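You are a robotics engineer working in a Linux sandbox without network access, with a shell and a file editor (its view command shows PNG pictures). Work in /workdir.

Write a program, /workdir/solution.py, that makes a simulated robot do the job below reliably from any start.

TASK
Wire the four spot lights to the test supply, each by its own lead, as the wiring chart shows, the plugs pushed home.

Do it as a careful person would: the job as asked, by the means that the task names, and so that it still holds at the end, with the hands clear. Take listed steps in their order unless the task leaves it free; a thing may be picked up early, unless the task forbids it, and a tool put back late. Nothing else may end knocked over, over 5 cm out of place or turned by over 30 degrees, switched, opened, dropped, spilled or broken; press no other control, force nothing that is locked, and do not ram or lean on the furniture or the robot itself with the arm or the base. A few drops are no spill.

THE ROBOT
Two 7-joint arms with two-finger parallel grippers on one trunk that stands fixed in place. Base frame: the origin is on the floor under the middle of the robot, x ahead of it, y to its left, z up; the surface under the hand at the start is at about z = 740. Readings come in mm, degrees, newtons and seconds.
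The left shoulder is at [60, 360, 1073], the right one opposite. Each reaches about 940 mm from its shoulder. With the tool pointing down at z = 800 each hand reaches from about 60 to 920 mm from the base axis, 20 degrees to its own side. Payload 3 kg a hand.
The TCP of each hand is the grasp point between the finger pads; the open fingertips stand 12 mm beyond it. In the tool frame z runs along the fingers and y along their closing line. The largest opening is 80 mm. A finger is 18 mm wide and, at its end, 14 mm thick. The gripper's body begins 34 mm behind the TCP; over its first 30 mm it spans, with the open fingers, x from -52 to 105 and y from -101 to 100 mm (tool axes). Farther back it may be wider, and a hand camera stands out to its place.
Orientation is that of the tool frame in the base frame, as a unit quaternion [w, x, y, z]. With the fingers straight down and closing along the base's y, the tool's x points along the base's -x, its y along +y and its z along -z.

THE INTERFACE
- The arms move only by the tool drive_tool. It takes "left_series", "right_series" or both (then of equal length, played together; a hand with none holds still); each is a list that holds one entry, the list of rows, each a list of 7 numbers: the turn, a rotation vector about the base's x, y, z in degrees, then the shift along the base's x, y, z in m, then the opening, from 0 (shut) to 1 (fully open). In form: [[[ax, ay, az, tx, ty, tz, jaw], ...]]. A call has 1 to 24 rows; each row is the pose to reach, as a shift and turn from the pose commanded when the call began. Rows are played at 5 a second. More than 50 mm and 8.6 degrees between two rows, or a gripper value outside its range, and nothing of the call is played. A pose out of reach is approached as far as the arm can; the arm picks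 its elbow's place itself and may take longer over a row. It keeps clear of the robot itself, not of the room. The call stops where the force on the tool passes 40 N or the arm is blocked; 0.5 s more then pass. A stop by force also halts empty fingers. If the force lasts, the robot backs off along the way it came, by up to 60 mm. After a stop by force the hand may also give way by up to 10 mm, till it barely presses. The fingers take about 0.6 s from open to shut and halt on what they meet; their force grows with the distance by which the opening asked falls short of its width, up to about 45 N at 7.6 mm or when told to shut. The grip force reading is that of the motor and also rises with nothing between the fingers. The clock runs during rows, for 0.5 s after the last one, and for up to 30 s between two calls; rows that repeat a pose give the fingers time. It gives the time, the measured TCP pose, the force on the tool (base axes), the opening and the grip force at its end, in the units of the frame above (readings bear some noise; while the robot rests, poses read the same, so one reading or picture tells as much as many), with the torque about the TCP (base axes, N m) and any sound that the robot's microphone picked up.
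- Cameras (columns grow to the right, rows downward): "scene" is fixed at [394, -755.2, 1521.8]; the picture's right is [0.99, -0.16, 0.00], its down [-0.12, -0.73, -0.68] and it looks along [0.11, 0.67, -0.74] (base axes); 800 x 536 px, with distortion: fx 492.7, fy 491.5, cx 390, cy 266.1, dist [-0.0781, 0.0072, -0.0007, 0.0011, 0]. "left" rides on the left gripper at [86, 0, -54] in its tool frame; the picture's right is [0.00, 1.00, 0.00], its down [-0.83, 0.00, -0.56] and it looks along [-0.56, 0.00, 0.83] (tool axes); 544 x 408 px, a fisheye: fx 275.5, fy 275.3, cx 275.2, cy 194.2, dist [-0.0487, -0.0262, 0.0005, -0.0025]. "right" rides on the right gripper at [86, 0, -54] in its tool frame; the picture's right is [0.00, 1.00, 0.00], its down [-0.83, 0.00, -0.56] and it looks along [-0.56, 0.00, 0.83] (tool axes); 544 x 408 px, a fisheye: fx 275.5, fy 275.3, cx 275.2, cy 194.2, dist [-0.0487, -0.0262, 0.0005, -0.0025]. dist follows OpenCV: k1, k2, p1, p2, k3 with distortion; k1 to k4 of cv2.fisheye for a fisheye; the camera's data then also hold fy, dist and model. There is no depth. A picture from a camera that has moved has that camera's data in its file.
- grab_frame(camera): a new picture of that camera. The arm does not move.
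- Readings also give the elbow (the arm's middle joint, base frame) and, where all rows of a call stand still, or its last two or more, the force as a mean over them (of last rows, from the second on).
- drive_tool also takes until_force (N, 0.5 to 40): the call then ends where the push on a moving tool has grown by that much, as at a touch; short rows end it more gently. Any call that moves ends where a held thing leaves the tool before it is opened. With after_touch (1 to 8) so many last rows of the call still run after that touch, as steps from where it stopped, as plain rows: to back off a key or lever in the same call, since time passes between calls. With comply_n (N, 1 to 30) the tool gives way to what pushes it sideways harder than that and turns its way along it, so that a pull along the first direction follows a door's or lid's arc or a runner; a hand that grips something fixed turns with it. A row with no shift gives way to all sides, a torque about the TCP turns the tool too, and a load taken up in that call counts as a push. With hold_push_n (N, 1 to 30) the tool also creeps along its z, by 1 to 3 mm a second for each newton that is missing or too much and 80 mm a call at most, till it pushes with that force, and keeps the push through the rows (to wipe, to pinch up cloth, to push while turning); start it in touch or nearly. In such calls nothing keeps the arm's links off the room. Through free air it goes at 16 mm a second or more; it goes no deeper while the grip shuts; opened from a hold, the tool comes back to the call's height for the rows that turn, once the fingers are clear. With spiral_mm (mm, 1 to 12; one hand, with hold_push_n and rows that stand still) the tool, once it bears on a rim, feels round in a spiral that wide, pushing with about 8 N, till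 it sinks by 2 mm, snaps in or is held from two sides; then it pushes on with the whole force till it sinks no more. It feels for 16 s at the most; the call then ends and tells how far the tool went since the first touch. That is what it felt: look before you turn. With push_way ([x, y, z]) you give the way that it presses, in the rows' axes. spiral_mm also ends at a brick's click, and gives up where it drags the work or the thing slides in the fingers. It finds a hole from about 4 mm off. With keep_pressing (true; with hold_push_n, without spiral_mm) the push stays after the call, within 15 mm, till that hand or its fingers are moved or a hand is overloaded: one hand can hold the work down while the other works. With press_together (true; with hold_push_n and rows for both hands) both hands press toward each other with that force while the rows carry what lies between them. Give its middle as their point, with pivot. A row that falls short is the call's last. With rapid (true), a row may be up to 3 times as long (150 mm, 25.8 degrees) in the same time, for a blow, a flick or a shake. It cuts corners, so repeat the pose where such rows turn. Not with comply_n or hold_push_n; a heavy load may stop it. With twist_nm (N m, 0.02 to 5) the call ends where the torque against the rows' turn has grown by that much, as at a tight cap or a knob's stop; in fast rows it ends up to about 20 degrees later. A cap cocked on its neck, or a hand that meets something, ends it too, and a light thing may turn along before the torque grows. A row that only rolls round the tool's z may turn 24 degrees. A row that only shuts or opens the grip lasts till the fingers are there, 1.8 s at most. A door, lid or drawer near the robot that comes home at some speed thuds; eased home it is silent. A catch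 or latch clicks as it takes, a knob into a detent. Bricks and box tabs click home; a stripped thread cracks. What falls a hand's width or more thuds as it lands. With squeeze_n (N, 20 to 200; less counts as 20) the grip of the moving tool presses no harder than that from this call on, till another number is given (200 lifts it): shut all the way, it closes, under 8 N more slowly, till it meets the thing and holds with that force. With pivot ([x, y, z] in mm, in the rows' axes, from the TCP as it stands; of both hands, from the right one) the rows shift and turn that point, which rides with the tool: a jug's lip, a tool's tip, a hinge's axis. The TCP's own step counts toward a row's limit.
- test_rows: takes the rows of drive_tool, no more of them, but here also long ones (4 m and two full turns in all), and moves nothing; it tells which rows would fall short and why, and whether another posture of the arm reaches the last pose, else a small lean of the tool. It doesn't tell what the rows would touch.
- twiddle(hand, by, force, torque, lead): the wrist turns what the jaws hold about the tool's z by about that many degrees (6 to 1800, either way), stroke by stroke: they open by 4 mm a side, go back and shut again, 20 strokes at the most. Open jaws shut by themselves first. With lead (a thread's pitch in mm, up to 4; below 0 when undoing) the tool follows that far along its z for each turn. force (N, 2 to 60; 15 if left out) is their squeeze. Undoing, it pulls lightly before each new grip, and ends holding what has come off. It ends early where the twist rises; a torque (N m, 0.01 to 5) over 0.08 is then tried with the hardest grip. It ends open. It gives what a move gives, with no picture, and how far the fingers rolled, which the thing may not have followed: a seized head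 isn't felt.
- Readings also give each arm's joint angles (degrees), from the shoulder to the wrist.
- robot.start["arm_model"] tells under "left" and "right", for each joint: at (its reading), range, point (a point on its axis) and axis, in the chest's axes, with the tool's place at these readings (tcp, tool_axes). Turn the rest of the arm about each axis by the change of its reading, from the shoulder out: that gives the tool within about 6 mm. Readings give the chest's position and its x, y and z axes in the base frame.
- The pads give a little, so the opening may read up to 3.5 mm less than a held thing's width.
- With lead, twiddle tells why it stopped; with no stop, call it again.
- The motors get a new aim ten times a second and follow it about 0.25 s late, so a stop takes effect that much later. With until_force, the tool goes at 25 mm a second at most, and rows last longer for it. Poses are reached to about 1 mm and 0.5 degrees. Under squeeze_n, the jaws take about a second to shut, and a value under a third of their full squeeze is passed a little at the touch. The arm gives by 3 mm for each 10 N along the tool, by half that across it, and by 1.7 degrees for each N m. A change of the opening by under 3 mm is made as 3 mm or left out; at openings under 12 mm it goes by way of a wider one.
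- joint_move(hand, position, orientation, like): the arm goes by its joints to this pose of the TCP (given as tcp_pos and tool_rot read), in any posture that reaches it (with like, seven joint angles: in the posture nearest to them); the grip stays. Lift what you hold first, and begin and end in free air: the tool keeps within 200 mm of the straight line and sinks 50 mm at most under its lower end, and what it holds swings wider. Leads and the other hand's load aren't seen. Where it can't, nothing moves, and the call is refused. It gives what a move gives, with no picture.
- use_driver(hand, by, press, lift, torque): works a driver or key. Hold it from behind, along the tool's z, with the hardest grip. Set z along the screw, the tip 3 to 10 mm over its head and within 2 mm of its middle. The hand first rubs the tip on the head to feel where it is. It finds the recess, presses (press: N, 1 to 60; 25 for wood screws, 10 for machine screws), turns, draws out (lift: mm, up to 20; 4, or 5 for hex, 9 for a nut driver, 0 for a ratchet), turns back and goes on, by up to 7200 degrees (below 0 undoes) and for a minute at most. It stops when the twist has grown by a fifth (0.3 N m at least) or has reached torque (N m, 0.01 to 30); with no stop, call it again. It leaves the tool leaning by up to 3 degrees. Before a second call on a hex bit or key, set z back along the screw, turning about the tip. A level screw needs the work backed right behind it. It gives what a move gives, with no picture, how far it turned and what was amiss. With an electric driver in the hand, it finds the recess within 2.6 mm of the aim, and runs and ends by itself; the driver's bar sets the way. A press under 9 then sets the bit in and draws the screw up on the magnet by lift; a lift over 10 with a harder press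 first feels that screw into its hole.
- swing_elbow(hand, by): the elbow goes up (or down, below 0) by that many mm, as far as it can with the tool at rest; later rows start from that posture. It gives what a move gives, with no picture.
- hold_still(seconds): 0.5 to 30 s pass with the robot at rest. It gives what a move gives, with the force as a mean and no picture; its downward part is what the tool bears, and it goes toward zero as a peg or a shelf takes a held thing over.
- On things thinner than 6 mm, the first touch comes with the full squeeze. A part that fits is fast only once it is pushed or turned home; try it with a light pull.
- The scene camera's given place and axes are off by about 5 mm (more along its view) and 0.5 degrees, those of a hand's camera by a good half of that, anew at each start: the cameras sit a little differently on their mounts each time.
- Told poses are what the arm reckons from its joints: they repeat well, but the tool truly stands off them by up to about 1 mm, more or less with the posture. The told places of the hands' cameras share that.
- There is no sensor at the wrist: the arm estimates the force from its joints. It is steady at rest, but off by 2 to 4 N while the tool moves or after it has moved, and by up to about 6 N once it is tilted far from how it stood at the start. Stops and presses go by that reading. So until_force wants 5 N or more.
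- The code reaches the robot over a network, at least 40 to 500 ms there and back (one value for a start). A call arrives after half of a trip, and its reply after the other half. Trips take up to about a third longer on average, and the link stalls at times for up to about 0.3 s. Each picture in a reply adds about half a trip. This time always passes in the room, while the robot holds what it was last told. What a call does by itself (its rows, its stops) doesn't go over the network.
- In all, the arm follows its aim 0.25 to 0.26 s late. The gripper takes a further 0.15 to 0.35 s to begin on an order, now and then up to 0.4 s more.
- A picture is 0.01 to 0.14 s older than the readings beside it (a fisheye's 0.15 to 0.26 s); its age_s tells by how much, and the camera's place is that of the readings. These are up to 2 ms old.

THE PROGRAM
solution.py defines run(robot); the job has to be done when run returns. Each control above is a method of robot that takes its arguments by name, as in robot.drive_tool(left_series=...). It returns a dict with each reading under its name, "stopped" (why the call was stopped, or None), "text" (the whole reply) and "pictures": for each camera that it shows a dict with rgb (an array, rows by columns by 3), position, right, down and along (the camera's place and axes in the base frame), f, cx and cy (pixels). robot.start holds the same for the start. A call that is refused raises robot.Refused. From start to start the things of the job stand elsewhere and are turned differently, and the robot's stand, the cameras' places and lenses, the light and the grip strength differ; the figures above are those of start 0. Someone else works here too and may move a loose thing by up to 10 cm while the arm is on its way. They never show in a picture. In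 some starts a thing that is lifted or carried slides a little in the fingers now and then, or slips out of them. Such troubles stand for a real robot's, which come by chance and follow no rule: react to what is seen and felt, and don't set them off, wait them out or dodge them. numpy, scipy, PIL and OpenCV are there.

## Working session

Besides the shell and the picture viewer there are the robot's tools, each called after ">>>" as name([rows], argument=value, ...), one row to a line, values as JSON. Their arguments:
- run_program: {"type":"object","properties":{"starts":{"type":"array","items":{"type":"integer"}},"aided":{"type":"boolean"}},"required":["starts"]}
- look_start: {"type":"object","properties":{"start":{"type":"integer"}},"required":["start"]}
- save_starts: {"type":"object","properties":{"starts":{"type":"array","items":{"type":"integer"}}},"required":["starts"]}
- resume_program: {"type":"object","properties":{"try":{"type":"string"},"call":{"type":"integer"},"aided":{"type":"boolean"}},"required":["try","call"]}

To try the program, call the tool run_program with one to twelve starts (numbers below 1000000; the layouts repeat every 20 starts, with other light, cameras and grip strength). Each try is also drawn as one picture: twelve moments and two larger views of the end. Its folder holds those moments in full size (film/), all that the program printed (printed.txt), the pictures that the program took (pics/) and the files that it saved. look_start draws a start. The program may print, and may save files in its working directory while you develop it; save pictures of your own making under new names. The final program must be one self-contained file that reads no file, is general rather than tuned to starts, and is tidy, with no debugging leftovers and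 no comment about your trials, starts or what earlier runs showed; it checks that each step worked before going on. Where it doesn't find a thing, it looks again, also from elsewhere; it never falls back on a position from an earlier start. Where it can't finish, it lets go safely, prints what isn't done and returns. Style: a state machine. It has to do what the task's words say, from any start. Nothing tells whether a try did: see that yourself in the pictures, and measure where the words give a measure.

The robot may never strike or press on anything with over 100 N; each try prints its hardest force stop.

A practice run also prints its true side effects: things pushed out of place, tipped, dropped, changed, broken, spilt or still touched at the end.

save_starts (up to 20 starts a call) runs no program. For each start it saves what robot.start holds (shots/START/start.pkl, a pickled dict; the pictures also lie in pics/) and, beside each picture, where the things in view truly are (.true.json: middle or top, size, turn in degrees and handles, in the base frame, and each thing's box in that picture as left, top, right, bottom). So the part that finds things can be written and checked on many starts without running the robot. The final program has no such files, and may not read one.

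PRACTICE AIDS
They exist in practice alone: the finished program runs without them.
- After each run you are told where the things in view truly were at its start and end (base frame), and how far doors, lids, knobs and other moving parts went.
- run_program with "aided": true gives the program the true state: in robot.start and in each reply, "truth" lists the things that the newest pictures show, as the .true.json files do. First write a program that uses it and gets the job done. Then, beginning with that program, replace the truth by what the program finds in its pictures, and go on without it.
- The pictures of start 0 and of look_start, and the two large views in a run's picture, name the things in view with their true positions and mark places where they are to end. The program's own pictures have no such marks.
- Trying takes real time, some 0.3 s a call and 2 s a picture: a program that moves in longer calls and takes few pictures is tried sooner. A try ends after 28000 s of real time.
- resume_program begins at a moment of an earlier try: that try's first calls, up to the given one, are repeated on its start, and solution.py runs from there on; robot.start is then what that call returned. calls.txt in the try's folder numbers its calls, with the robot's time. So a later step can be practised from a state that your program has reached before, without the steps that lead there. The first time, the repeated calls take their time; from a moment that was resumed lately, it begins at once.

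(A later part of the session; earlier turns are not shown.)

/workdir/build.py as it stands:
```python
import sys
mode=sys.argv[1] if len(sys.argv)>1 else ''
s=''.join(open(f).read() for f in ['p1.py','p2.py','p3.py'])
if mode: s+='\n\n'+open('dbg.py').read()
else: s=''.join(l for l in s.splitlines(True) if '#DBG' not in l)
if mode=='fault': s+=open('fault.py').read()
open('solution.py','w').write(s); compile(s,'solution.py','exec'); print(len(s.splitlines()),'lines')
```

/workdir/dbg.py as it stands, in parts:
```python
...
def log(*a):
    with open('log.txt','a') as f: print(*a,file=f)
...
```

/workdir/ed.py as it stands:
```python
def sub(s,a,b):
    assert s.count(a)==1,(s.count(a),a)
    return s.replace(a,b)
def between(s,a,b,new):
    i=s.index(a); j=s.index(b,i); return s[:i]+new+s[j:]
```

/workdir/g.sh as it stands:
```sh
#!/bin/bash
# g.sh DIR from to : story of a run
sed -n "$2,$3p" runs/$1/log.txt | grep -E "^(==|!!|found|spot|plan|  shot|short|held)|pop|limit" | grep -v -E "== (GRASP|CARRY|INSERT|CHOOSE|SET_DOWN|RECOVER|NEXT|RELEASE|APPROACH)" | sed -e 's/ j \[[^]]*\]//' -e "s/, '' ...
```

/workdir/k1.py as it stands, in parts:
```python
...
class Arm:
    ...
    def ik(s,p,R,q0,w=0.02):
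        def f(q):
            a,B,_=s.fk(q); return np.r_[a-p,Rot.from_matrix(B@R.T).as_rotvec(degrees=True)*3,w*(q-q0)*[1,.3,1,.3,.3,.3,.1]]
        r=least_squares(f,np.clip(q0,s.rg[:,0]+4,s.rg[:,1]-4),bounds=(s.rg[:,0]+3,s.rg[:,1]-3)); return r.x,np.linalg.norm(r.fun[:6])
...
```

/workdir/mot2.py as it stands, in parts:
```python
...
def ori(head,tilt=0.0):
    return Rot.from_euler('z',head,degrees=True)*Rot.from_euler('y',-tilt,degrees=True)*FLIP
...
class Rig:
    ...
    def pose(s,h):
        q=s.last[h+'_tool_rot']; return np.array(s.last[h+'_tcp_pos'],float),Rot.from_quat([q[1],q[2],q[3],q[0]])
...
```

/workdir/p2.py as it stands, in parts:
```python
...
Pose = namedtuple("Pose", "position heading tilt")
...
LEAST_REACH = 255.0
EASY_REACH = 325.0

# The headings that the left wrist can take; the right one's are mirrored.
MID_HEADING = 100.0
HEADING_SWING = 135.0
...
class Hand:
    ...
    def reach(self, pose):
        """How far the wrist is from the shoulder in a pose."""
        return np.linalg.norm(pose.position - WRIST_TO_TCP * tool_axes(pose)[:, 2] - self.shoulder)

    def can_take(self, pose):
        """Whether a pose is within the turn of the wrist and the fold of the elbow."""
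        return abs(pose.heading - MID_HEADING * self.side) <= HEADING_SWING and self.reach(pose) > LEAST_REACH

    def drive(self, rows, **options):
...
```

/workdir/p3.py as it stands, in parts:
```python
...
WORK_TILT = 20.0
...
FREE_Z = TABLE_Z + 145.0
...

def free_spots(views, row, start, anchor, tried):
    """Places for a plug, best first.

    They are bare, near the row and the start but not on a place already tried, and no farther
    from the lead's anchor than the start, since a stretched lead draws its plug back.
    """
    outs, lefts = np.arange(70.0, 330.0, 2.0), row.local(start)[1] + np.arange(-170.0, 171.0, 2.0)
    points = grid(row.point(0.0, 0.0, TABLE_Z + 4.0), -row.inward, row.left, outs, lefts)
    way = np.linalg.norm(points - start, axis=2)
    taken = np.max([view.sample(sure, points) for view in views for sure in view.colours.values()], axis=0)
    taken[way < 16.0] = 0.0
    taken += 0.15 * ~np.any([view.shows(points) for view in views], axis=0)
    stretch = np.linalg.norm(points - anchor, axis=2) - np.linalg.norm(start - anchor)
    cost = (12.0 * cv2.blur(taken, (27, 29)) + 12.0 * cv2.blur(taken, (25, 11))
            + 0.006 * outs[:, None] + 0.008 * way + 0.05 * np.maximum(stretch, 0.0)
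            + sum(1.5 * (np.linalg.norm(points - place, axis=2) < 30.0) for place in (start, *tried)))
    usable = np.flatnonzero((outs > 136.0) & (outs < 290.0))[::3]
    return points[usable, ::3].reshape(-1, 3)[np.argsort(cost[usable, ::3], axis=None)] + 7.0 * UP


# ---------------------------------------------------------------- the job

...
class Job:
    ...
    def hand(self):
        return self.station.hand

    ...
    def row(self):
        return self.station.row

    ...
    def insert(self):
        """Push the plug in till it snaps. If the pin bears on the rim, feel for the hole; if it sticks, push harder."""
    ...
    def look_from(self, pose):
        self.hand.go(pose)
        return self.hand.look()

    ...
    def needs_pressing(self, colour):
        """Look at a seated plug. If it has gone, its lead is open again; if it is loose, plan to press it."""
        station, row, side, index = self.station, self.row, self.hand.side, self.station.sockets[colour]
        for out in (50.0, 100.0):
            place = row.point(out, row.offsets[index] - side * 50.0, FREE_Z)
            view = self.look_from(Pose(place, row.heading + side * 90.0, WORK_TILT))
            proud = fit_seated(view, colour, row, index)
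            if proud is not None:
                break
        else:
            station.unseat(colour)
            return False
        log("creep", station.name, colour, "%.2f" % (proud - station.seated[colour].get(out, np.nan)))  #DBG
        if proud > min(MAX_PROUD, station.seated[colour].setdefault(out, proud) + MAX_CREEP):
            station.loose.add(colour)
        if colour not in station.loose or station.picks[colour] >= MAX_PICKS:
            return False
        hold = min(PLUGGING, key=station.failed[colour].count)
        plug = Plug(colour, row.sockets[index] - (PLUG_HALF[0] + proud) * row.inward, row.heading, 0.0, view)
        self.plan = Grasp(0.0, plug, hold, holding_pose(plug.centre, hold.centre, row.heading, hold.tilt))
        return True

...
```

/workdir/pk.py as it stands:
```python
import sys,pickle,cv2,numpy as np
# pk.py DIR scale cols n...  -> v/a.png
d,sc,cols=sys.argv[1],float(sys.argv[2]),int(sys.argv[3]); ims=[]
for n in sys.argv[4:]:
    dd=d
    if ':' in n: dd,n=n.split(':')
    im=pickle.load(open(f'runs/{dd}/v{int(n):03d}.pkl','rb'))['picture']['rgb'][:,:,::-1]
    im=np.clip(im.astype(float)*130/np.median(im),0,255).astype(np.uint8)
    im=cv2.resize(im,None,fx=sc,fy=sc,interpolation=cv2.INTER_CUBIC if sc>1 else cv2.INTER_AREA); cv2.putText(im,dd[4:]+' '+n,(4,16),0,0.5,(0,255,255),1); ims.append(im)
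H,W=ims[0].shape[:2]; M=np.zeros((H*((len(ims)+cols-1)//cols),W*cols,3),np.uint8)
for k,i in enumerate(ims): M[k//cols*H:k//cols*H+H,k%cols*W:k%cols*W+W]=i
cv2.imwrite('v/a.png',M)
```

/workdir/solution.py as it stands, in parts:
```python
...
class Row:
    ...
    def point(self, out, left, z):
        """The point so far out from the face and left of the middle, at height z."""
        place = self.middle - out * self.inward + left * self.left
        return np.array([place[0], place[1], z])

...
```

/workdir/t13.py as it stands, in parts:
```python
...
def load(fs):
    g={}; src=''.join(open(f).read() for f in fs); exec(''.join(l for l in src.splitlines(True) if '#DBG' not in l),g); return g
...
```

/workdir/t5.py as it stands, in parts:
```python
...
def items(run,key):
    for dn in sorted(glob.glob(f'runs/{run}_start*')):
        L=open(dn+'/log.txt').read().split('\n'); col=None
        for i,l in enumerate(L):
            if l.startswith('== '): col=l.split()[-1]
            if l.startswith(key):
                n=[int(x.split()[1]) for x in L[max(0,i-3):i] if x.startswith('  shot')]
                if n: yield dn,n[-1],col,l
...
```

>>> run_program(starts=[160,161,162,163,147], aided=true)

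```text
start 160: the program ran to its end; ended at 1063 s after 597 calls; force stops 0; side effects: none; picture: runs/028_start160/film.png
truly, at the start (base frame, mm): red lead middle [446.0, -77.0, 743.0]; red plug middle [423.0, 163.0, 747.0], turned 31.0 degrees; red plug middle [438.0, -318.0, 747.0], turned -88.0 degrees; blue lead middle [586.0, -87.0, 743.0]; blue plug middle [596.0, 142.0, 747.0], turned 15.0 degrees; blue plug middle [577.0, -315.0, 747.0], turned 17.0 degrees; yellow lead middle [426.0, -217.0, 743.0]; yellow plug middle [443.0, 23.0, 747.0], turned 4.0 degrees; yellow plug middle [409.0, -457.0, 747.0], turned 6.0 degrees; green lead middle [515.0, -118.0, 743.0]; green plug middle [490.0, 110.0, 747.0], turned 23.0 degrees; green plug middle [541.0, -345.0, 747.0], turned 21.0 degrees; green stick lamp middle [516.0, 311.0, 803.0], turned 30.0 degrees; red stick lamp middle [580.0, 311.0, 803.0], turned -130.0 degrees; green stick lamp middle [644.0, 311.0, 803.0], turned -170.0 degrees; red stick lamp middle [516.0, 375.0, 803.0], turned 150.0 degrees
truly, at the end (base frame, mm): red lead middle [617.0, -108.0, 773.0]; red plug middle [660.0, 108.0, 780.0], turned 82.0 degrees; red plug middle [661.0, -329.0, 780.0], turned 157.0 degrees; blue lead middle [561.0, -86.0, 749.0]; blue plug middle [660.0, 60.0, 779.0], turned -3.0 degrees; blue plug middle [643.0, -264.0, 747.0], turned -157.0 degrees; yellow lead middle [608.0, -198.0, 766.0]; yellow plug middle [661.0, 10.0, 780.0], turned 48.0 degrees; yellow plug middle [661.0, -411.0, 780.0], turned -103.0 degrees; green lead middle [554.0, -148.0, 753.0]; green plug middle [661.0, -40.0, 780.0], turned -45.0 degrees; green plug middle [660.0, -247.0, 779.0], turned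 145.0 degrees; green stick lamp middle [516.0, 439.0, 803.0], turned -50.0 degrees; red stick lamp middle [516.0, 375.0, 803.0], turned 150.0 degrees; green stick lamp middle [516.0, 311.0, 803.0], turned 30.0 degrees; green stick lamp middle [580.0, 439.0, 803.0], turned 110.0 degrees
carry: the yellow plug is not properly between the fingers
carry: the yellow plug is not properly between the fingers
carry: the red plug is not properly between the fingers
approach: the yellow plug is not where it was
carry: the blue plug is not properly between the fingers
approach: no good hold on the blue plug
grasp: the blue plug is not properly between the fingers
grasp: the blue plug is not properly between the fingers
grasp: the blue plug is not properly between the fingers
choose: no plug in sight can be taken
choose: no plug in sight can be taken
press: the red plug is not properly between the fingers
Not plugged in: the blue lead at the lamp

start 161: the program ran to its end; ended at 1160 s after 634 calls; force stops 0; side effects: none; picture: runs/028_start161/film.png
truly, at the start (base frame, mm): red lead middle [432.0, -107.0, 743.0]; red plug middle [412.0, 133.0, 747.0], turned -115.0 degrees; red plug middle [479.0, -344.0, 747.0], turned 44.0 degrees; blue lead middle [492.0, 87.0, 743.0]; blue plug middle [456.0, 313.0, 747.0], turned 26.0 degrees; blue plug middle [527.0, -139.0, 747.0], turned 28.0 degrees; yellow lead middle [316.0, 67.0, 743.0]; yellow plug middle [320.0, 308.0, 747.0], turned 7.0 degrees; yellow plug middle [313.0, -173.0, 747.0], turned 8.0 degrees; green lead middle [426.0, 19.0, 743.0]; green plug middle [397.0, 246.0, 747.0], turned 25.0 degrees; green plug middle [456.0, -208.0, 747.0], turned 23.0 degrees; red stick lamp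 middle [480.0, 461.0, 803.0], turned -130.0 degrees; green stick lamp middle [416.0, 461.0, 803.0], turned 30.0 degrees; green stick lamp middle [544.0, 461.0, 803.0], turned -170.0 degrees; wiring chart middle [832.0, 59.0, 908.0], turned -90.0 degrees
truly, at the end (base frame, mm): red lead middle [511.0, 45.0, 771.0]; red plug middle [560.0, 259.0, 780.0], turned 85.0 degrees; blue lead middle [479.0, 105.0, 760.0]; blue plug middle [560.0, 210.0, 779.0], turned 18.0 degrees; blue plug middle [561.0, -15.0, 780.0], turned 71.0 degrees; yellow lead middle [499.0, -48.0, 771.0]; yellow plug middle [561.0, 160.0, 780.0], turned -5.0 degrees; green lead middle [453.0, 6.0, 754.0]; green plug middle [560.0, 110.0, 780.0], turned 47.0 degrees; green plug middle [561.0, -97.0, 780.0], turned 163.0 degrees; green stick lamp middle [416.0, 461.0, 803.0], turned 30.0 degrees; red stick lamp middle [480.0, 461.0, 803.0], turned -130.0 degrees; red stick lamp middle [416.0, 525.0, 803.0], turned 150.0 degrees; red stick lamp middle [480.0, 525.0, 803.0], turned -90.0 degrees; fan motor middle [340.0, -600.0, 797.0], turned -82.0 degrees; green stick lamp middle [544.0, 461.0, 803.0], turned -170.0 degrees
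approach: the red plug is not where it was
carry: the green plug is not properly between the fingers
carry: the yellow plug is not properly between the fingers
carry: the blue plug is not properly between the fingers
carry: the blue plug has slid in the fingers
set_down: the blue plug could not be carried
carry: the blue plug is not properly between the fingers
grasp: the blue plug is not properly between the fingers
grasp: the blue plug is not properly between the fingers
grasp: the blue plug is not properly between the fingers
All four lamps are wired as the chart shows.

start 162: the program ran to its end; ended at 873 s after 500 calls; force stops 0; side effects: none; picture: runs/028_start162/film.png
truly, at the start (base frame, mm): red lead middle [366.0, -45.0, 743.0]; red plug middle [369.0, 196.0, 747.0], turned 9.0 degrees; red plug middle [363.0, -285.0, 747.0], turned 9.0 degrees; blue lead middle [498.0, 31.0, 743.0]; blue plug middle [506.0, 259.0, 747.0], turned 15.0 degrees; blue plug middle [490.0, -198.0, 747.0], turned 17.0 degrees; yellow lead middle [309.0, 18.0, 743.0]; yellow plug middle [321.0, 258.0, 747.0], turned 5.0 degrees; yellow plug middle [297.0, -223.0, 747.0], turned 6.0 degrees; green lead middle [483.0, -125.0, 743.0]; green plug middle [536.0, 98.0, 747.0], turned 44.0 degrees; green plug middle [454.0, -352.0, 747.0], turned 21.0 degrees; wiring chart middle [810.0, -3.0, 908.0], turned -92.0 degrees; green stick lamp middle [544.0, 411.0, 803.0], turned -170.0 degrees; red stick lamp middle [480.0, 411.0, 803.0], turned -130.0 degrees; green stick lamp middle [416.0, 411.0, 803.0], turned 30.0 degrees
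truly, at the end (base frame, mm): red lead middle [508.0, -6.0, 775.0]; red plug middle [560.0, 208.0, 780.0], turned -85.0 degrees; red plug middle [561.0, -228.0, 780.0], turned -122.0 degrees; blue lead middle [454.0, 42.0, 758.0]; blue plug middle [561.0, 160.0, 780.0], turned -4.0 degrees; blue plug middle [561.0, -65.0, 780.0], turned -141.0 degrees; yellow lead middle [498.0, -99.0, 772.0]; yellow plug middle [560.0, 109.0, 780.0], turned -54.0 degrees; yellow plug middle [561.0, -311.0, 780.0], turned -169.0 degrees; green lead middle [461.0, -66.0, 756.0]; green plug middle [561.0, 60.0, 780.0], turned 127.0 degrees; green plug middle [561.0, -147.0, 780.0], turned -50.0 degrees; green stick lamp middle [544.0, 411.0, 803.0], turned -170.0 degrees; fan motor middle [340.0, -650.0, 797.0], turned -82.0 degrees; guard nut middle [355.0, -555.0, 746.0], turned -90.0 degrees; bowl guard middle [520.0, -570.0, 759.0], turned -90.0 degrees
carry: the green plug is not properly between the fingers
carry: the green plug is not properly between the fingers
approach: the blue plug is not where it was
carry: the green plug is not properly between the fingers
insert: the green plug does not go home
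All four lamps are wired as the chart shows.

start 163: the program ran to its end; ended at 828 s after 476 calls; force stops 0; side effects: none; picture: runs/028_start163/film.png
truly, at the start (base frame, mm): red lead middle [417.0, -209.0, 743.0]; red plug middle [465.0, 26.0, 747.0], turned -40.0 degrees; red plug middle [369.0, -445.0, 747.0], turned 2.0 degrees; blue lead middle [373.0, -24.0, 743.0]; blue plug middle [406.0, 202.0, 747.0], turned 16.0 degrees; blue plug middle [389.0, -255.0, 747.0], turned 15.0 degrees; yellow lead middle [301.0, -40.0, 743.0]; yellow plug middle [333.0, 198.0, 747.0], turned 0.0 degrees; yellow plug middle [268.0, -279.0, 747.0], turned 2.0 degrees; green lead middle [463.0, -88.0, 743.0]; green plug middle [400.0, 132.0, 747.0], turned 31.0 degrees; green plug middle [527.0, -308.0, 747.0], turned 33.0 degrees; wiring chart middle [829.0, -12.0, 908.0], turned -89.0 degrees; green stick lamp middle [544.0, 361.0, 803.0], turned -170.0 degrees; bowl guard middle [520.0, -620.0, 759.0], turned -90.0 degrees; red stick lamp middle [480.0, 361.0, 803.0], turned -130.0 degrees
truly, at the end (base frame, mm): red lead middle [513.0, -56.0, 771.0]; red plug middle [560.0, 159.0, 780.0], turned -39.0 degrees; red plug middle [561.0, -279.0, 780.0], turned -91.0 degrees; blue lead middle [449.0, 19.0, 757.0]; blue plug middle [561.0, 110.0, 780.0], turned 20.0 degrees; blue plug middle [561.0, -115.0, 780.0], turned -126.0 degrees; yellow lead middle [500.0, -147.0, 771.0]; yellow plug middle [561.0, 60.0, 780.0], turned 72.0 degrees; yellow plug middle [561.0, -361.0, 780.0], turned -142.0 degrees; green lead middle [453.0, -98.0, 757.0]; green plug middle [561.0, 10.0, 780.0], turned 0.0 degrees; green plug middle [561.0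, -197.0, 780.0], turned 176.0 degrees; green stick lamp middle [416.0, 489.0, 803.0], turned -50.0 degrees; guard nut middle [355.0, -605.0, 746.0], turned -90.0 degrees; fan motor middle [340.0, -700.0, 797.0], turned -82.0 degrees; bowl guard middle [520.0, -620.0, 759.0], turned -90.0 degrees
carry: the blue plug is not properly between the fingers
carry: the green plug is not properly between the fingers
carry: the green plug is not properly between the fingers
carry: the green plug is not properly between the fingers
approach: the red plug is not where it was
carry: the red plug is not properly between the fingers
insert: the blue plug does not go home
All four lamps are wired as the chart shows.

start 147: the program ran to its end; ended at 804 s after 415 calls; force stops 0; side effects: none; picture: runs/028_start147/film.png
truly, at the start (base frame, mm): red lead middle [370.0, -268.0, 744.0]; red plug middle [363.0, -30.0, 747.0], turned -83.0 degrees; red plug middle [370.0, -506.0, 747.0], turned -24.0 degrees; blue lead middle [451.0, -168.0, 743.0]; blue plug middle [393.0, 54.0, 747.0], turned 32.0 degrees; blue plug middle [510.0, -389.0, 747.0], turned 34.0 degrees; yellow lead middle [291.0, -155.0, 743.0]; yellow plug middle [274.0, 85.0, 747.0], turned 12.0 degrees; yellow plug middle [309.0, -395.0, 747.0], turned 13.0 degrees; green lead middle [385.0, -139.0, 743.0]; green plug middle [355.0, 87.0, 747.0], turned -57.0 degrees; green plug middle [413.0, -366.0, 747.0], turned 57.0 degrees; red stick lamp middle [480.0, 261.0, 803.0], turned -130.0 degrees; green stick lamp middle [544.0, 261.0, 803.0], turned -170.0 degrees; green stick lamp middle [416.0, 261.0, 803.0], turned 30.0 degrees; red stick lamp middle [480.0, 325.0, 803.0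], turned -90.0 degrees
truly, at the end (base frame, mm): red lead middle [506.0, -156.0, 770.0]; red plug middle [560.0, 58.0, 780.0], turned -57.0 degrees; red plug middle [561.0, -378.0, 780.0], turned 107.0 degrees; blue lead middle [499.0, -145.0, 775.0]; blue plug middle [561.0, 10.0, 780.0], turned 36.0 degrees; blue plug middle [561.0, -215.0, 780.0], turned 90.0 degrees; yellow lead middle [499.0, -247.0, 769.0]; yellow plug middle [561.0, -41.0, 780.0], turned 20.0 degrees; yellow plug middle [560.0, -461.0, 779.0], turned -138.0 degrees; green lead middle [451.0, -195.0, 755.0]; green plug middle [560.0, -90.0, 779.0], turned 6.0 degrees; green plug middle [561.0, -297.0, 780.0], turned 145.0 degrees; green stick lamp middle [416.0, 389.0, 803.0], turned -50.0 degrees; green stick lamp middle [480.0, 389.0, 803.0], turned 110.0 degrees; red stick lamp middle [416.0, 325.0, 803.0], turned 150.0 degrees; red stick lamp middle [480.0, 325.0, 803.0], turned -90.0 degrees
carry: the yellow plug is not properly between the fingers
carry: the blue plug is not properly between the fingers
approach: the green plug is not where it was
carry: the red plug is not properly between the fingers
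All four lamps are wired as the chart shows.
```

```bash
cd /workdir && n=$(grep -n "FAULT drop drop_far blue" runs/028_start160/log.txt | cut -d: -f1); ./g.sh 028_start160 $n 2000 | sed -e 's/T\[[^]]*\]//g' | cut -c1-3500; grep -n -B8 -A12 "SETBACK in PRESS" runs/028_start160/log.txt | sed -e 's/ j \[[^]]*\]//' | cut -c1-140
```

```text
!! FAULT drop drop_far blue [ 546. -166.  812.]|!! SETBACK in CARRY the blue plug is not properly between the fingers|#55|found [(green,[121,-64],-72,0.14,),(red,[144,-25],-83,0.19,),(blue,[67,22],-54,0.31,)]|#56|found [(green,[121,-64],-72,0.14,),(red,[144,-27],-83,0.16,),(blue,[66,22],-54,0.28,)]|#57|found [(green,[121,-64],-72,0.14,),(red,[144,-27],-83,0.16,),(blue,[66,22],-54,0.28,)]|#58|found [(green,[121,-64],-72,0.14,),(red,[145,-26],-83,0.14,),(blue,[66,22],-54,0.28,)]|#59|found [(green,[121,-64],-72,0.14,),(red,[145,-26],-83,0.14,),(blue,[66,22],-54,0.28,)]|#60|!! SETBACK in APPROACH no good hold on the blue plug|#61|found [(green,[121,-64],-71,0.14,),(red,[145,-25],-83,0.18,),(blue,[68,23],-54,0.31,)]|#62|found [(green,[121,-64],-71,0.14,),(red,[144,-27],-83,0.17,),(blue,[66,22],-54,0.28,)]|#63|found [(green,[121,-64],-71,0.14,),(red,[144,-27],-83,0.17,),(blue,[66,22],-54,0.28,)]|#64|found [(green,[122,-64],-72,0.14,),(red,[145,-26],-83,0.14,),(blue,[66,22],-54,0.28,)]|#65|found [(green,[122,-64],-72,0.14,),(red,[145,-26],-83,0.14,),(blue,[66,22],-54,0.28,)]|#66|plan green cost 0.1 0 20 [1,0,11]|!! FAULT low green|#67|held green ahead 2.2 pitch -2.4 |short 7.9|short -1.2|#68|#69|found [(red,[169,-4],-74,0.17,),(blue,[68,24],-54,0.31,)]|#70|found [(red,[169,-5],-74,0.15,),(blue,[66,21],-52,0.26,)]|#71|plan red cost 0.1 0 20 [1,0,11]|!! FAULT ahead red|#72|held red ahead 4.8 pitch -1.1 |short 0.2|#73|#74|found [(blue,[67,22],-54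,0.3,)]|#75|found [(blue,[67,22],-54,0.3,)]|#76|found [(blue,[67,22],-54,0.3,)]|#77|found [(blue,[68,22],-55,0.28,)]|#78|found [(blue,[68,23],-55,0.27,)]|#79|plan blue cost 19.7 -106 47 [0,0,16]|#80|plan blue cost 22.6 -106 47 [0,0,16]|!! SETBACK in GRASP the blue plug is not properly between the fingers|#81|found []|#82|found []|#83|found []|#84|found []|#85|found [(blue,[46,28],45,0.3,)]|#86|plan blue cost 33 74 41 [0,0,16]|#87|plan blue cost 32.8 74 41 [0,0,16]|!! SETBACK in GRASP the blue plug is not properly between the fingers|#88|found []|#89|found [(blue,[42,29],-50,0.26,)]|#90|found [(blue,[42,29],-50,0.26,)]|#91|found [(blue,[42,29],-50,0.26,)]|#92|found [(blue,[42,29],-50,0.26,)]|#93|plan blue cost 32.9 74 47 [0,0,16]|#94|plan blue cost 31.9 74 47 [0,0,16]|!! SETBACK in GRASP the blue plug is not properly between the fingers|#95|found [(blue,[29,25],-38,0.16,)]|!! SETBACK in CHOOSE no plug in sight can be taken|#96|found [(blue,[29,25],-37,0.16,)]|!! SETBACK in CHOOSE no plug in sight can be taken|VERIFY lamp None|#97|#98|PRESS lamp red|  .r t929 [651.9,-329.3,789.7] h-0.5 t19.8 F [-1,2,-1] g 24.8 N0 e271 {until_force: 8}  [heard: pop]|!! SETBACK in PRESS the red plug is not properly between the fingers|VERIFY lamp None|#99|#100|#101|found [(red,[36,-42],-40,0.17, tilt73)]|#102|plan red cost 8.1 0 47 [0,0,16]|#103|plan red cost 8.1 0 47 [0,0,16]|spot [156,-27,751]|#104|found [(red,[152,-25],-76,0.16,)]|#105|plan red cost 0.1 0 20 [1,0,11]|#106|held red ahead 0.8 pitch -2.5 |short 0.1|#107|VERIFY lamp None|#108|#109|#110|VERIFY supply None|#111|#112|#113|#114|FINISH supply None|
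667-  shot 98 right
668-seated red proud 4.6 misfit 0.22 T[-1.1,4.0,-1.2] tilt93
669-creep lamp red 5.99
670-== PRESS lamp red
671-  .r t923 [604.6, -330.2, 885.0] h0.2 t20.3 F [-1, 3, -1] g 24.8 N0 e287   
672-  .r t926 [604.1, -330.4, 832.6] h0.1 t19.9 F [-1, 1, 1] g 24.8 N0 e286 {'until_force': 10.0}  
673-  .r t929 [651.9, -329.3, 789.7] h-0.5 t19.8 F [-1, 2, -1] g 24.8 N0 e271 {'until_force': 8.0}  ['heard: pop']
674-  .r t931 [651.8, -329.4, 789.9] h-0.5 t19.8 F [-1, 2, -1] g 0.0 N0 e271 {'squeeze_n': 20.0}  
675:!! SETBACK in PRESS the red plug is not properly between the fingers
676-== RECOVER lamp red
677-  .r t934 [651.8, -329.4, 789.9] h-0.5 t19.8 F [-1, 2, -1] g 25.1 N0 e271   
678-  .r t935 [641.1, -329.5, 885.6] h-0.3 t19.9 F [-2, 2, -2] g 25.1 N0 e276   
679-== VERIFY lamp None
680-  .r t938 [504.4, -337.2, 944.9] h-90.1 t20.2 F [0, -1, 0] g 25.1 N0 e241   
681-  .r t940 [624.2, -197.3, 884.7] h-90.2 t20.0 F [-1, 0, 0] g 25.1 N0 e191   
682-  shot 99 right
683-seated green proud -0.1 misfit 0.13 T[-0.8,-0.0,-1.2] tilt93
684-creep lamp green 0.60
685-  .r t943 [624.7, -362.7, 885.5] h-89.9 t19.7 F [0, 0, 1] g 25.1 N0 e206   
686-  shot 100 right
687-seated yellow proud -1.3 misfit 0.12 T[-0.8,1.0,-0.2]
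```

```bash
cd /workdir && python3 pk.py 028_start160 1 3 55 60 79 80 95 98
```

```text
(no output)
```

View /workdir/v/a.png

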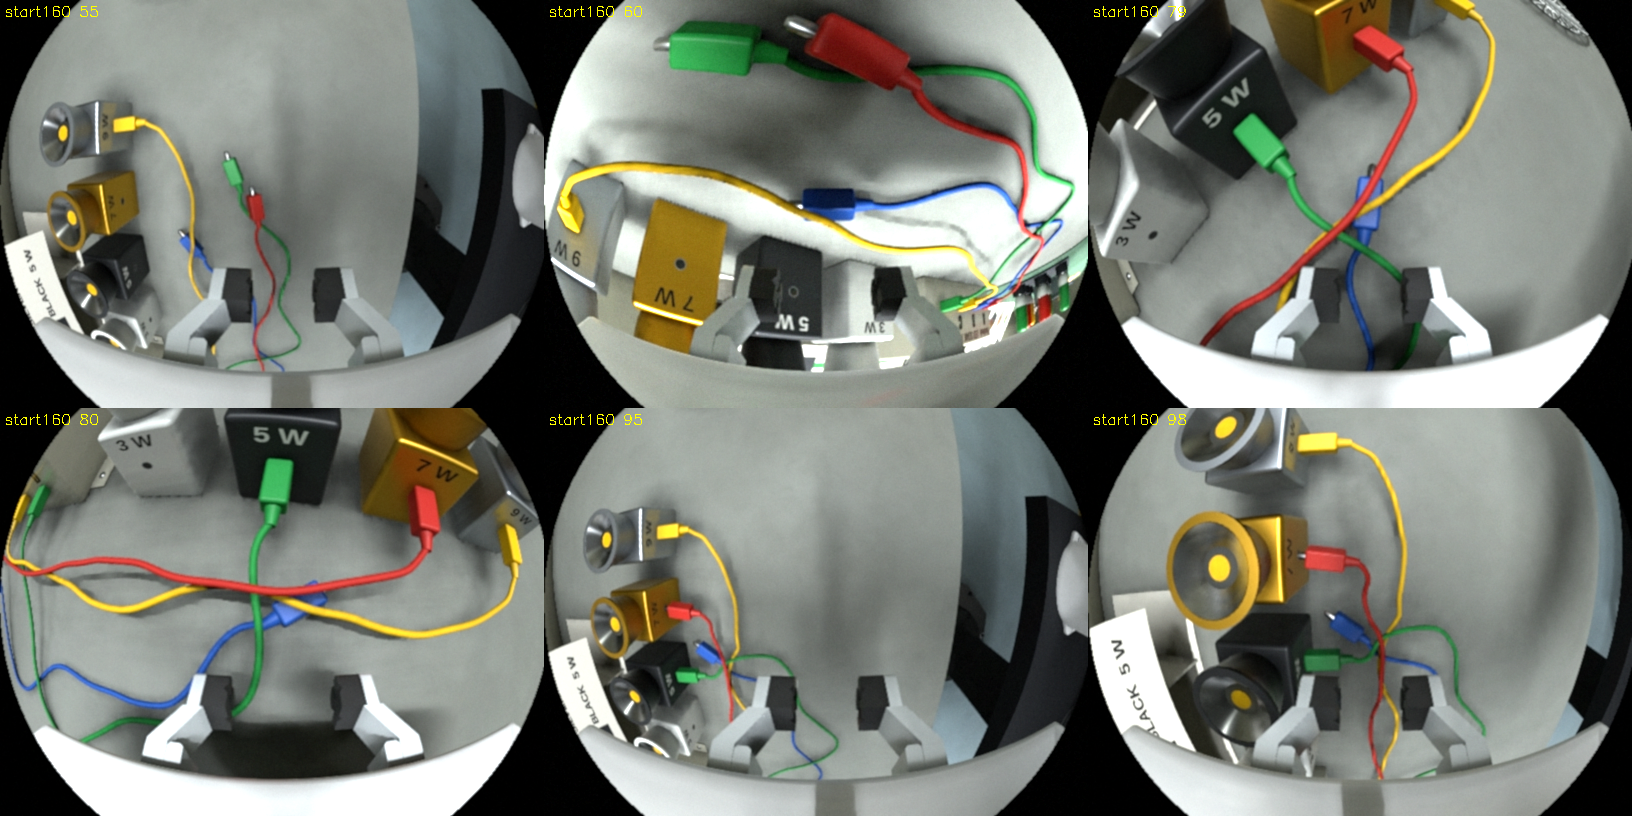

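```bash
cd /workdir; cat k1.py | head -40; python3 - <<'EOF'
import pickle,glob,numpy as np,re
s=pickle.load(open(sorted(glob.glob('/workdir/shots/*/start.pkl'))[0],'rb'))
m=s['arm_model']['left']; print(type(m), m.keys() if isinstance(m,dict) else len(m))
print(m)
EOF
```

```text
from base import *
from mot2 import ori
from scipy.optimize import least_squares
S=load(11)
class Arm:
    def __init__(s,h):
        A=S['arm_model'][h]; s.at=np.array(A['at']); s.rg=np.array(A['range']); s.pt=np.array(A['point']); s.ax=np.array(A['axis']); s.ax/=np.linalg.norm(s.ax,axis=1)[:,None]
        s.tcp=np.array(A['tcp']); s.R=np.array(A['tool_axes']).T; s.c=np.array(S['chest position'])
    def fk(s,q):
        R=np.eye(3); t=np.zeros(3); pts=[]
        for i in range(7):
            pts.append(R@s.pt[i]+t+s.c)
            Ri=Rot.from_rotvec(s.ax[i]*np.radians(q[i]-s.at[i])).as_matrix(); t=t+R@(s.pt[i]-Ri@s.pt[i]); R=R@Ri
        return R@s.tcp+t+s.c,R@s.R,pts
    def ik(s,p,R,q0,w=0.02):
        def f(q):
            a,B,_=s.fk(q); return np.r_[a-p,Rot.from_matrix(B@R.T).as_rotvec(degrees=True)*3,w*(q-q0)*[1,.3,1,.3,.3,.3,.1]]
        r=least_squares(f,np.clip(q0,s.rg[:,0]+4,s.rg[:,1]-4),bounds=(s.rg[:,0]+3,s.rg[:,1]-3)); return r.x,np.linalg.norm(r.fun[:6])
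if __name__=='__main__':
    print(S['chest position'],S['arm_model']['left']['range'])
    a=Arm('right')
    for name,x,z,head,tilt in [('ins',556,790,0,20),('ins back',420,800,0,20),('pinch',555,762,0,45),('pinch back',440,770,0,45),('pick',280,757,-90,20),('pick',450,757,-90,20)]:
        for y in (-50,-200,-360,-460,-545):
            o=[]
            for q0 in ([0,10,0,140,0,-10,-180],[0,10,0,140,-150,20,-20],[0,10,0,140,150,20,20]):
                q,e=a.ik(np.array([x,y,z]),ori(head,tilt).as_matrix(),np.array(q0,float)); o.append(' '.join('%4d'%v for v in q)+(' !%3d'%e if e>1 else '     '))
            print('%-10s %4d |'%(name,y),'|'.join(o))
<class 'dict'> dict_keys(['at', 'range', 'point', 'axis', 'slides', 'tcp', 'tool_axes'])
{'at': [35.38, -13.82, 6.13, 133.72, 1.68, 60.02, 40.58], 'range': [[-164.0, 164.0], [-99.0, 99.0], [-164.0, 164.0], [6.0, 174.0], [-164.0, 164.0], [-33.0, 179.0], [-209.0, 119.0]], 'point': [[60.0, 360.0, 0.0], [60.0, 360.0, 0.0], [-1.5, 403.7, 306.9], [58.3, 350.4, 326.4], [341.1, 105.8, 206.1], [341.1, 105.8, 206.1], [408.0, 48.6, 99.1]], 'axis': [[0.0, 0.0, -1.0], [0.579, 0.8153, 0.0], [0.1947, -0.1383, -0.9711], [0.6603, 0.7506, 0.0255], [-0.6588, 0.5625, 0.4996], [0.6494, 0.7605, 0.0001], [-0.0002, 0.0001, 1.0]], 'slides': [False, False, False, False, False, False, False], 'tcp': [408.0, 48.6, -0.9], 'tool_axes': [[-1.0, -0.0014, -0.0002], [-0.0014, 1.0, -0.0001], [0.0002, -0.0001, -1.0]]}
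```

```bash
cd /workdir && cat > t14.py <<'EOF'
import glob,re,numpy as np
R=[]
for f in glob.glob('runs/02[3-8]*/log.txt'):
    for l in open(f):
        m=re.match(r'  \.(\w) t\d+ (\[.*?\]) h(\S+) t(\S+) F.* j (\[.*?\])',l)
        if m:
            s=1 if m[1]=='l' else -1; p=np.array(eval(m[2])); h,t=np.radians([float(m[3]),float(m[4])])
            z=np.array([np.cos(h)*np.sin(t),np.sin(h)*np.sin(t),-np.cos(t)])
            R.append((round(np.linalg.norm(p-210*z-[60,360*s,1073])),f[5:17],m[1],m[2],m[3],m[4],m[5]))
R.sort(reverse=True); seen=set()
for r in R:
    if (r[0]//8) not in seen: seen.add(r[0]//8); print(*r)
    if len(seen)>6: break
EOF
python3 t14.py; python3 - <<'EOF'
import sys; sys.path.insert(0,'/workdir')
import os; os.chdir('/workdir')
from k1 import *
a=Arm('left')
for y in (-90,-110,-125,-140,-160):
    q,e=a.ik(np.array([625,y,885]),ori(90,20).as_matrix(),np.array([-50,58,108,60,-68,85,0.]),w=0.002)
    print(y,round(np.linalg.norm(np.array([625,y-72,885+197])-[60,360,1073])),q.round(),round(e,1))
EOF
```

```text
770 025_start160 l [624.9, -90.4, 885.3] 89.9 20.4 [13, 70, 61, 59, -66, 96, -27]
738 026_start147 l [523.5, -142.2, 885.5] 89.8 20.2 [14, 64, 60, 73, -60, 92, -15]
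735 027_start157 l [623.9, -39.3, 884.4] 90.1 20.0 [2, 65, 62, 74, -65, 91, -24]
707 025_start160 l [625.3, 9.5, 885.9] 90.4 20.4 [-4, 58, 58, 84, -60, 86, -26]
703 024_start157 l [624.0, 10.9, 886.3] 89.7 19.9 [-8, 61, 64, 84, -65, 88, -24]
695 024_start158 r [573.9, 35.9, 885.2] -90.2 20.0 [-6, 66, 72, 87, -70, 94, -16]
687 028_start160 l [520.0, -7.8, 794.6] 95.1 35.3 [2, 67, 59, 88, -67, 98, -7]
-90 769 [   8.   91.   97.   59. -103.  114.  -25.] 0.0
-110 783 [  14.   91.   98.   51. -105.  113.  -28.] 0.0
-125 793 [  20.   91.   99.   43. -107.  113.  -30.] 0.0
-140 804 [ 35.  77.  42.  26. -53.  99. -38.] 0.0
-160 818 [ 50.  74. -15.  27.  -0.  92. -46.] 8.2
```

```bash
cd /workdir && cat > e_r3.py <<'EOF'
from ed import *
s=open('p2.py').read()
s=sub(s,'''EASY_REACH = 325.0
''','''EASY_REACH = 325.0
MOST_REACH = 785.0
''')
s=sub(s,'''        """Whether a pose is within the turn of the wrist and the fold of the elbow."""
        return abs(pose.heading - MID_HEADING * self.side) <= HEADING_SWING and self.reach(pose) > LEAST_REACH
''','''        """Whether a pose is within the turn of the wrist and the reach of the arm."""
        turnable = abs(pose.heading - MID_HEADING * self.side) <= HEADING_SWING
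        return turnable and LEAST_REACH < self.reach(pose) < MOST_REACH
''')
open('p2.py','w').write(s)
s=open('p3.py').read()
s=sub(s,'''        for out in (50.0, 100.0):
            place = row.point(out, row.offsets[index] - side * 50.0, FREE_Z)
            view = self.look_from(Pose(place, row.heading + side * 90.0, WORK_TILT))
''','''        left, heading = row.offsets[index] - side * 50.0, row.heading + side * 90.0
        viewpoints = {out: Pose(row.point(out, left, FREE_Z), heading, WORK_TILT) for out in (50.0, 100.0, 150.0)}
        for out in [out for out, pose in viewpoints.items() if self.hand.can_take(pose)][:2]:
            view = self.look_from(viewpoints[out])
''')
i=s.index('def free_spots'); j=s.index('# ---------------------------------------------------------------- the job')
b=s[i:j].replace('start','source').replace('''    They are bare, near the row and the source but not on a place already tried, and no farther
    from the lead's anchor than the source, since a stretched lead draws its plug back.''','''    They are bare, near the row and near the source where the plug lay, but not on a place already
    tried, and no farther from the lead's anchor, since a stretched lead draws its plug back.''')
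s=s[:i]+b+s[j:]
open('p3.py','w').write(s)
EOF
python3 e_r3.py && python3 build.py && python3 lint.py 2>/dev/null; n=$(grep -n "^# -* grasps" solution.py | cut -d: -f1); sed -n "$n,$((n+50))p" solution.py; sed -n '/    def carry(self)/,/    def finish/p' solution.py
```

```text
1258 lines
unused ['_', '__init__', 'approach', 'carry', 'choose', 'clear', 'insert', 'next_round', 'press', 'recover', 'release', 'set_down', 'survey', 'verify']
undefined []
# ---------------------------------------------------------------- grasps

# An upright block on the table: half is half of its length and width.
Box = namedtuple("Box", "centre heading half top")

# A way to hold a plug: the tool's turn from the plug's heading, its tilt, the plug's centre in
# the tool frame, the opening to come with, the gap once shut, and how much it is disliked.
Hold = namedtuple("Hold", "turn tilt centre opening gap cost")
Grasp = namedtuple("Grasp", "cost plug hold pose")

# A plug in the fingers: its centre in the tool frame, and the tool's tilt at which it is level.
Held = namedtuple("Held", "centre level")

WORK_TILT = 20.0
HOVER = 45.0
CARRY_Z = SOCKET_Z + 32.0
FREE_Z = TABLE_Z + 145.0
HIGH_Z = TABLE_Z + 205.0

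# The gaps of fingers that have shut on a plug's sides, and on its ends.
SIDES_GAP = 11.5, 14.8
ENDS_GAP = 24.0, 29.5

# For plugging in, how far ahead of the TCP the plug's centre may be, and how far its nose may hang.
LEAST_AHEAD = -0.5
MOST_AHEAD = 14.0
MOST_DROOP = 9.0


def by_the_sides(turn, ahead, below, cost):
    centre = np.array([ahead, 0.0, -below]) @ tool_axes(Pose(None, 0.0, WORK_TILT))
    return Hold(turn, WORK_TILT, tuple(centre), 25.0, SIDES_GAP, cost)


def by_the_tips(turns, skews, tilts, gap, cost):
    """Pinches with the very fingertips. If they come skewed, they turn the plug as they shut."""
    return [Hold(turn + skew, tilt, (0.0, 0.0, 15.9), gap[1] + 8.5 + 0.2 * abs(skew), gap,
                 cost + abs(tilt) / 12.0 + abs(skew) / 5.0) for turn, skew, tilt in product(turns, skews, tilts)]


# Holds that leave the pin free: low or above the neighbouring cables, forward or farther back.
PLUGGING = [by_the_sides(0.0, ahead, below, cost + more)
            for ahead, cost in ((4.5, 0.0), (10.0, 1.5)) for below, more in ((10.0, 0.0), (13.5, 1.0))]

# Holds for moving a plug to a better place. Leaning back and square to a housing, the fingertips
# can take a plug from its very foot, where the hand is too wide for any other hold.
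MOVING = ([by_the_sides(turn, ahead, 11.0, 2.0 + abs(ahead) / 8.0) for turn in (0.0, 180.0) for ahead in (-8, 0, 8)]
          + by_the_tips((-90.0, 90.0), (-16, -8, 0, 8, 16), (-22, 20, 30, 41, 47), ENDS_GAP, 1.0)
          + by_the_tips((0.0, 180.0), (-30, -20, -10, 0, 10, 20, 30), (35, 47), SIDES_GAP, 1.5))


    def carry(self):
        """Bring the plug in front of its socket and see how it sits in the fingers."""
        hand, row, colour = self.hand, self.row, self.plan.plug.colour
        near = [raised(shifted(self.seat(), -out * row.inward), CARRY_Z) for out in (110.0, 60.0)]
        self.carry_through(raised(hand.pose, CARRY_Z - 25.0), raised(self.above(hand.pose), CARRY_Z), *near)
        seen = measure_held(hand.look(), colour, hand.position + hand.axes @ self.held.centre, hand.pose.heading)
        if seen is None:
            raise Setback(f"the {colour} plug is not seen in the fingers")
        offset, pitch = seen[0] - hand.position, seen[1]
        self.held = Held(offset @ hand.axes * [1.0, 0.0, 1.0], WORK_TILT - pitch)
        if not LEAST_AHEAD < offset @ row.inward < MOST_AHEAD or -pitch > MOST_DROOP + self.station.picks[colour]:
            raise Setback(f"the {colour} plug has slid in the fingers")
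        before = shifted(self.seat(), -(PIN_LENGTH + 10.0) * row.inward)
        self.carry_through(raised(before, CARRY_Z), before, step=12.0)
        return State.INSERT

    def insert(self):
        """Push the plug in till it snaps. If the pin bears on the rim, feel for the hole; if it sticks, push harder."""
        hand, row, seat = self.hand, self.row, self.seat()
        hand.sounds = ""
        start = shifted(seat, (hand.position - seat.position) @ row.inward * row.inward)
        short = self.push(start, PUSH_FORCE)
        for spiral in (4.0, 8.0):
            if "snap" not in hand.sounds and short > PIN_LENGTH / 2.0:
                self.check_grip()
                hand.drive([[0.0] * 6] * 3, hold_push_n=10.0, spiral_mm=spiral, push_way=row.inward.tolist())
                start = hand.pose
                short = self.push(start, PUSH_FORCE)
        if "snap" not in hand.sounds and abs(short) < PIN_LENGTH / 2.0:
            self.push(start, FIRM_FORCE)
        if "snap" not in hand.sounds:
            raise Setback(f"the {self.plan.plug.colour} plug does not go home")
        return State.RELEASE

    def press(self):
        """Take hold of a plug that stands in its socket and push it home."""
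        colour = self.plan.plug.colour
        self.station.picks[colour] += 1
        self.hand.opening = self.plan.hold.opening
        self.hover_over(self.plan.pose)
        self.take_hold()
        self.push(self.hand.pose, FIRM_FORCE)
        self.station.loose.discard(colour)
        return State.RELEASE

    def release(self):
        """Let go of the plug and see how it stands."""
        colour = self.plan.plug.colour
        self.station.seated[colour] = {}
        self.let_go()
        if not self.hand.at_ease():
            self.hand.travel(self.lookout(*LOOKOUTS[0]))
        return State.PRESS if self.needs_pressing(colour) else self.round

    def verify(self):
        """Look at every plug of the station once more, and go back to those that have come out."""
        self.hand.travel(self.lookout(*LOOKOUTS[0]))
        for colour in sorted(self.station.seated, key=self.station.sockets.get):
            if self.needs_pressing(colour):
                return State.PRESS
        if self.station.open_leads():
            self.agenda = [(self.station, State.CHOOSE), (self.lamps, State.VERIFY), (self.supply, State.VERIFY)]
        return State.NEXT_ROUND

    def recover(self):
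        """Get clear after a setback, laying down what the hand holds, and take the round up again."""
        hand, station, colour = self.hand, self.station, self.plan and self.plan.plug.colour
        hand.take(self.robot.hold_still(seconds=0.5))
        if self.failed_in in (State.CARRY, State.INSERT):
            if self.row.local(hand.position)[0] < 60.0:
                hand.move(shifted(hand.pose, -25.0 * self.row.inward), step=8.0, until_force=PUSH_FORCE)
            if self.is_holding():
                return State.SET_DOWN
            if self.failed_in is State.INSERT:
                station.loose.add(colour)
                return State.RELEASE
        elif self.failed_in is State.PRESS and hand.gap < SIDES_GAP[0]:
            station.unseat(colour)
        elif colour:
            station.failed[colour].append(self.plan.hold)
        self.abandon()
        return self.round

    def finish(self):
```

```bash
cd /workdir && cp solution.py final_a.py
```

```text
(no output)
```

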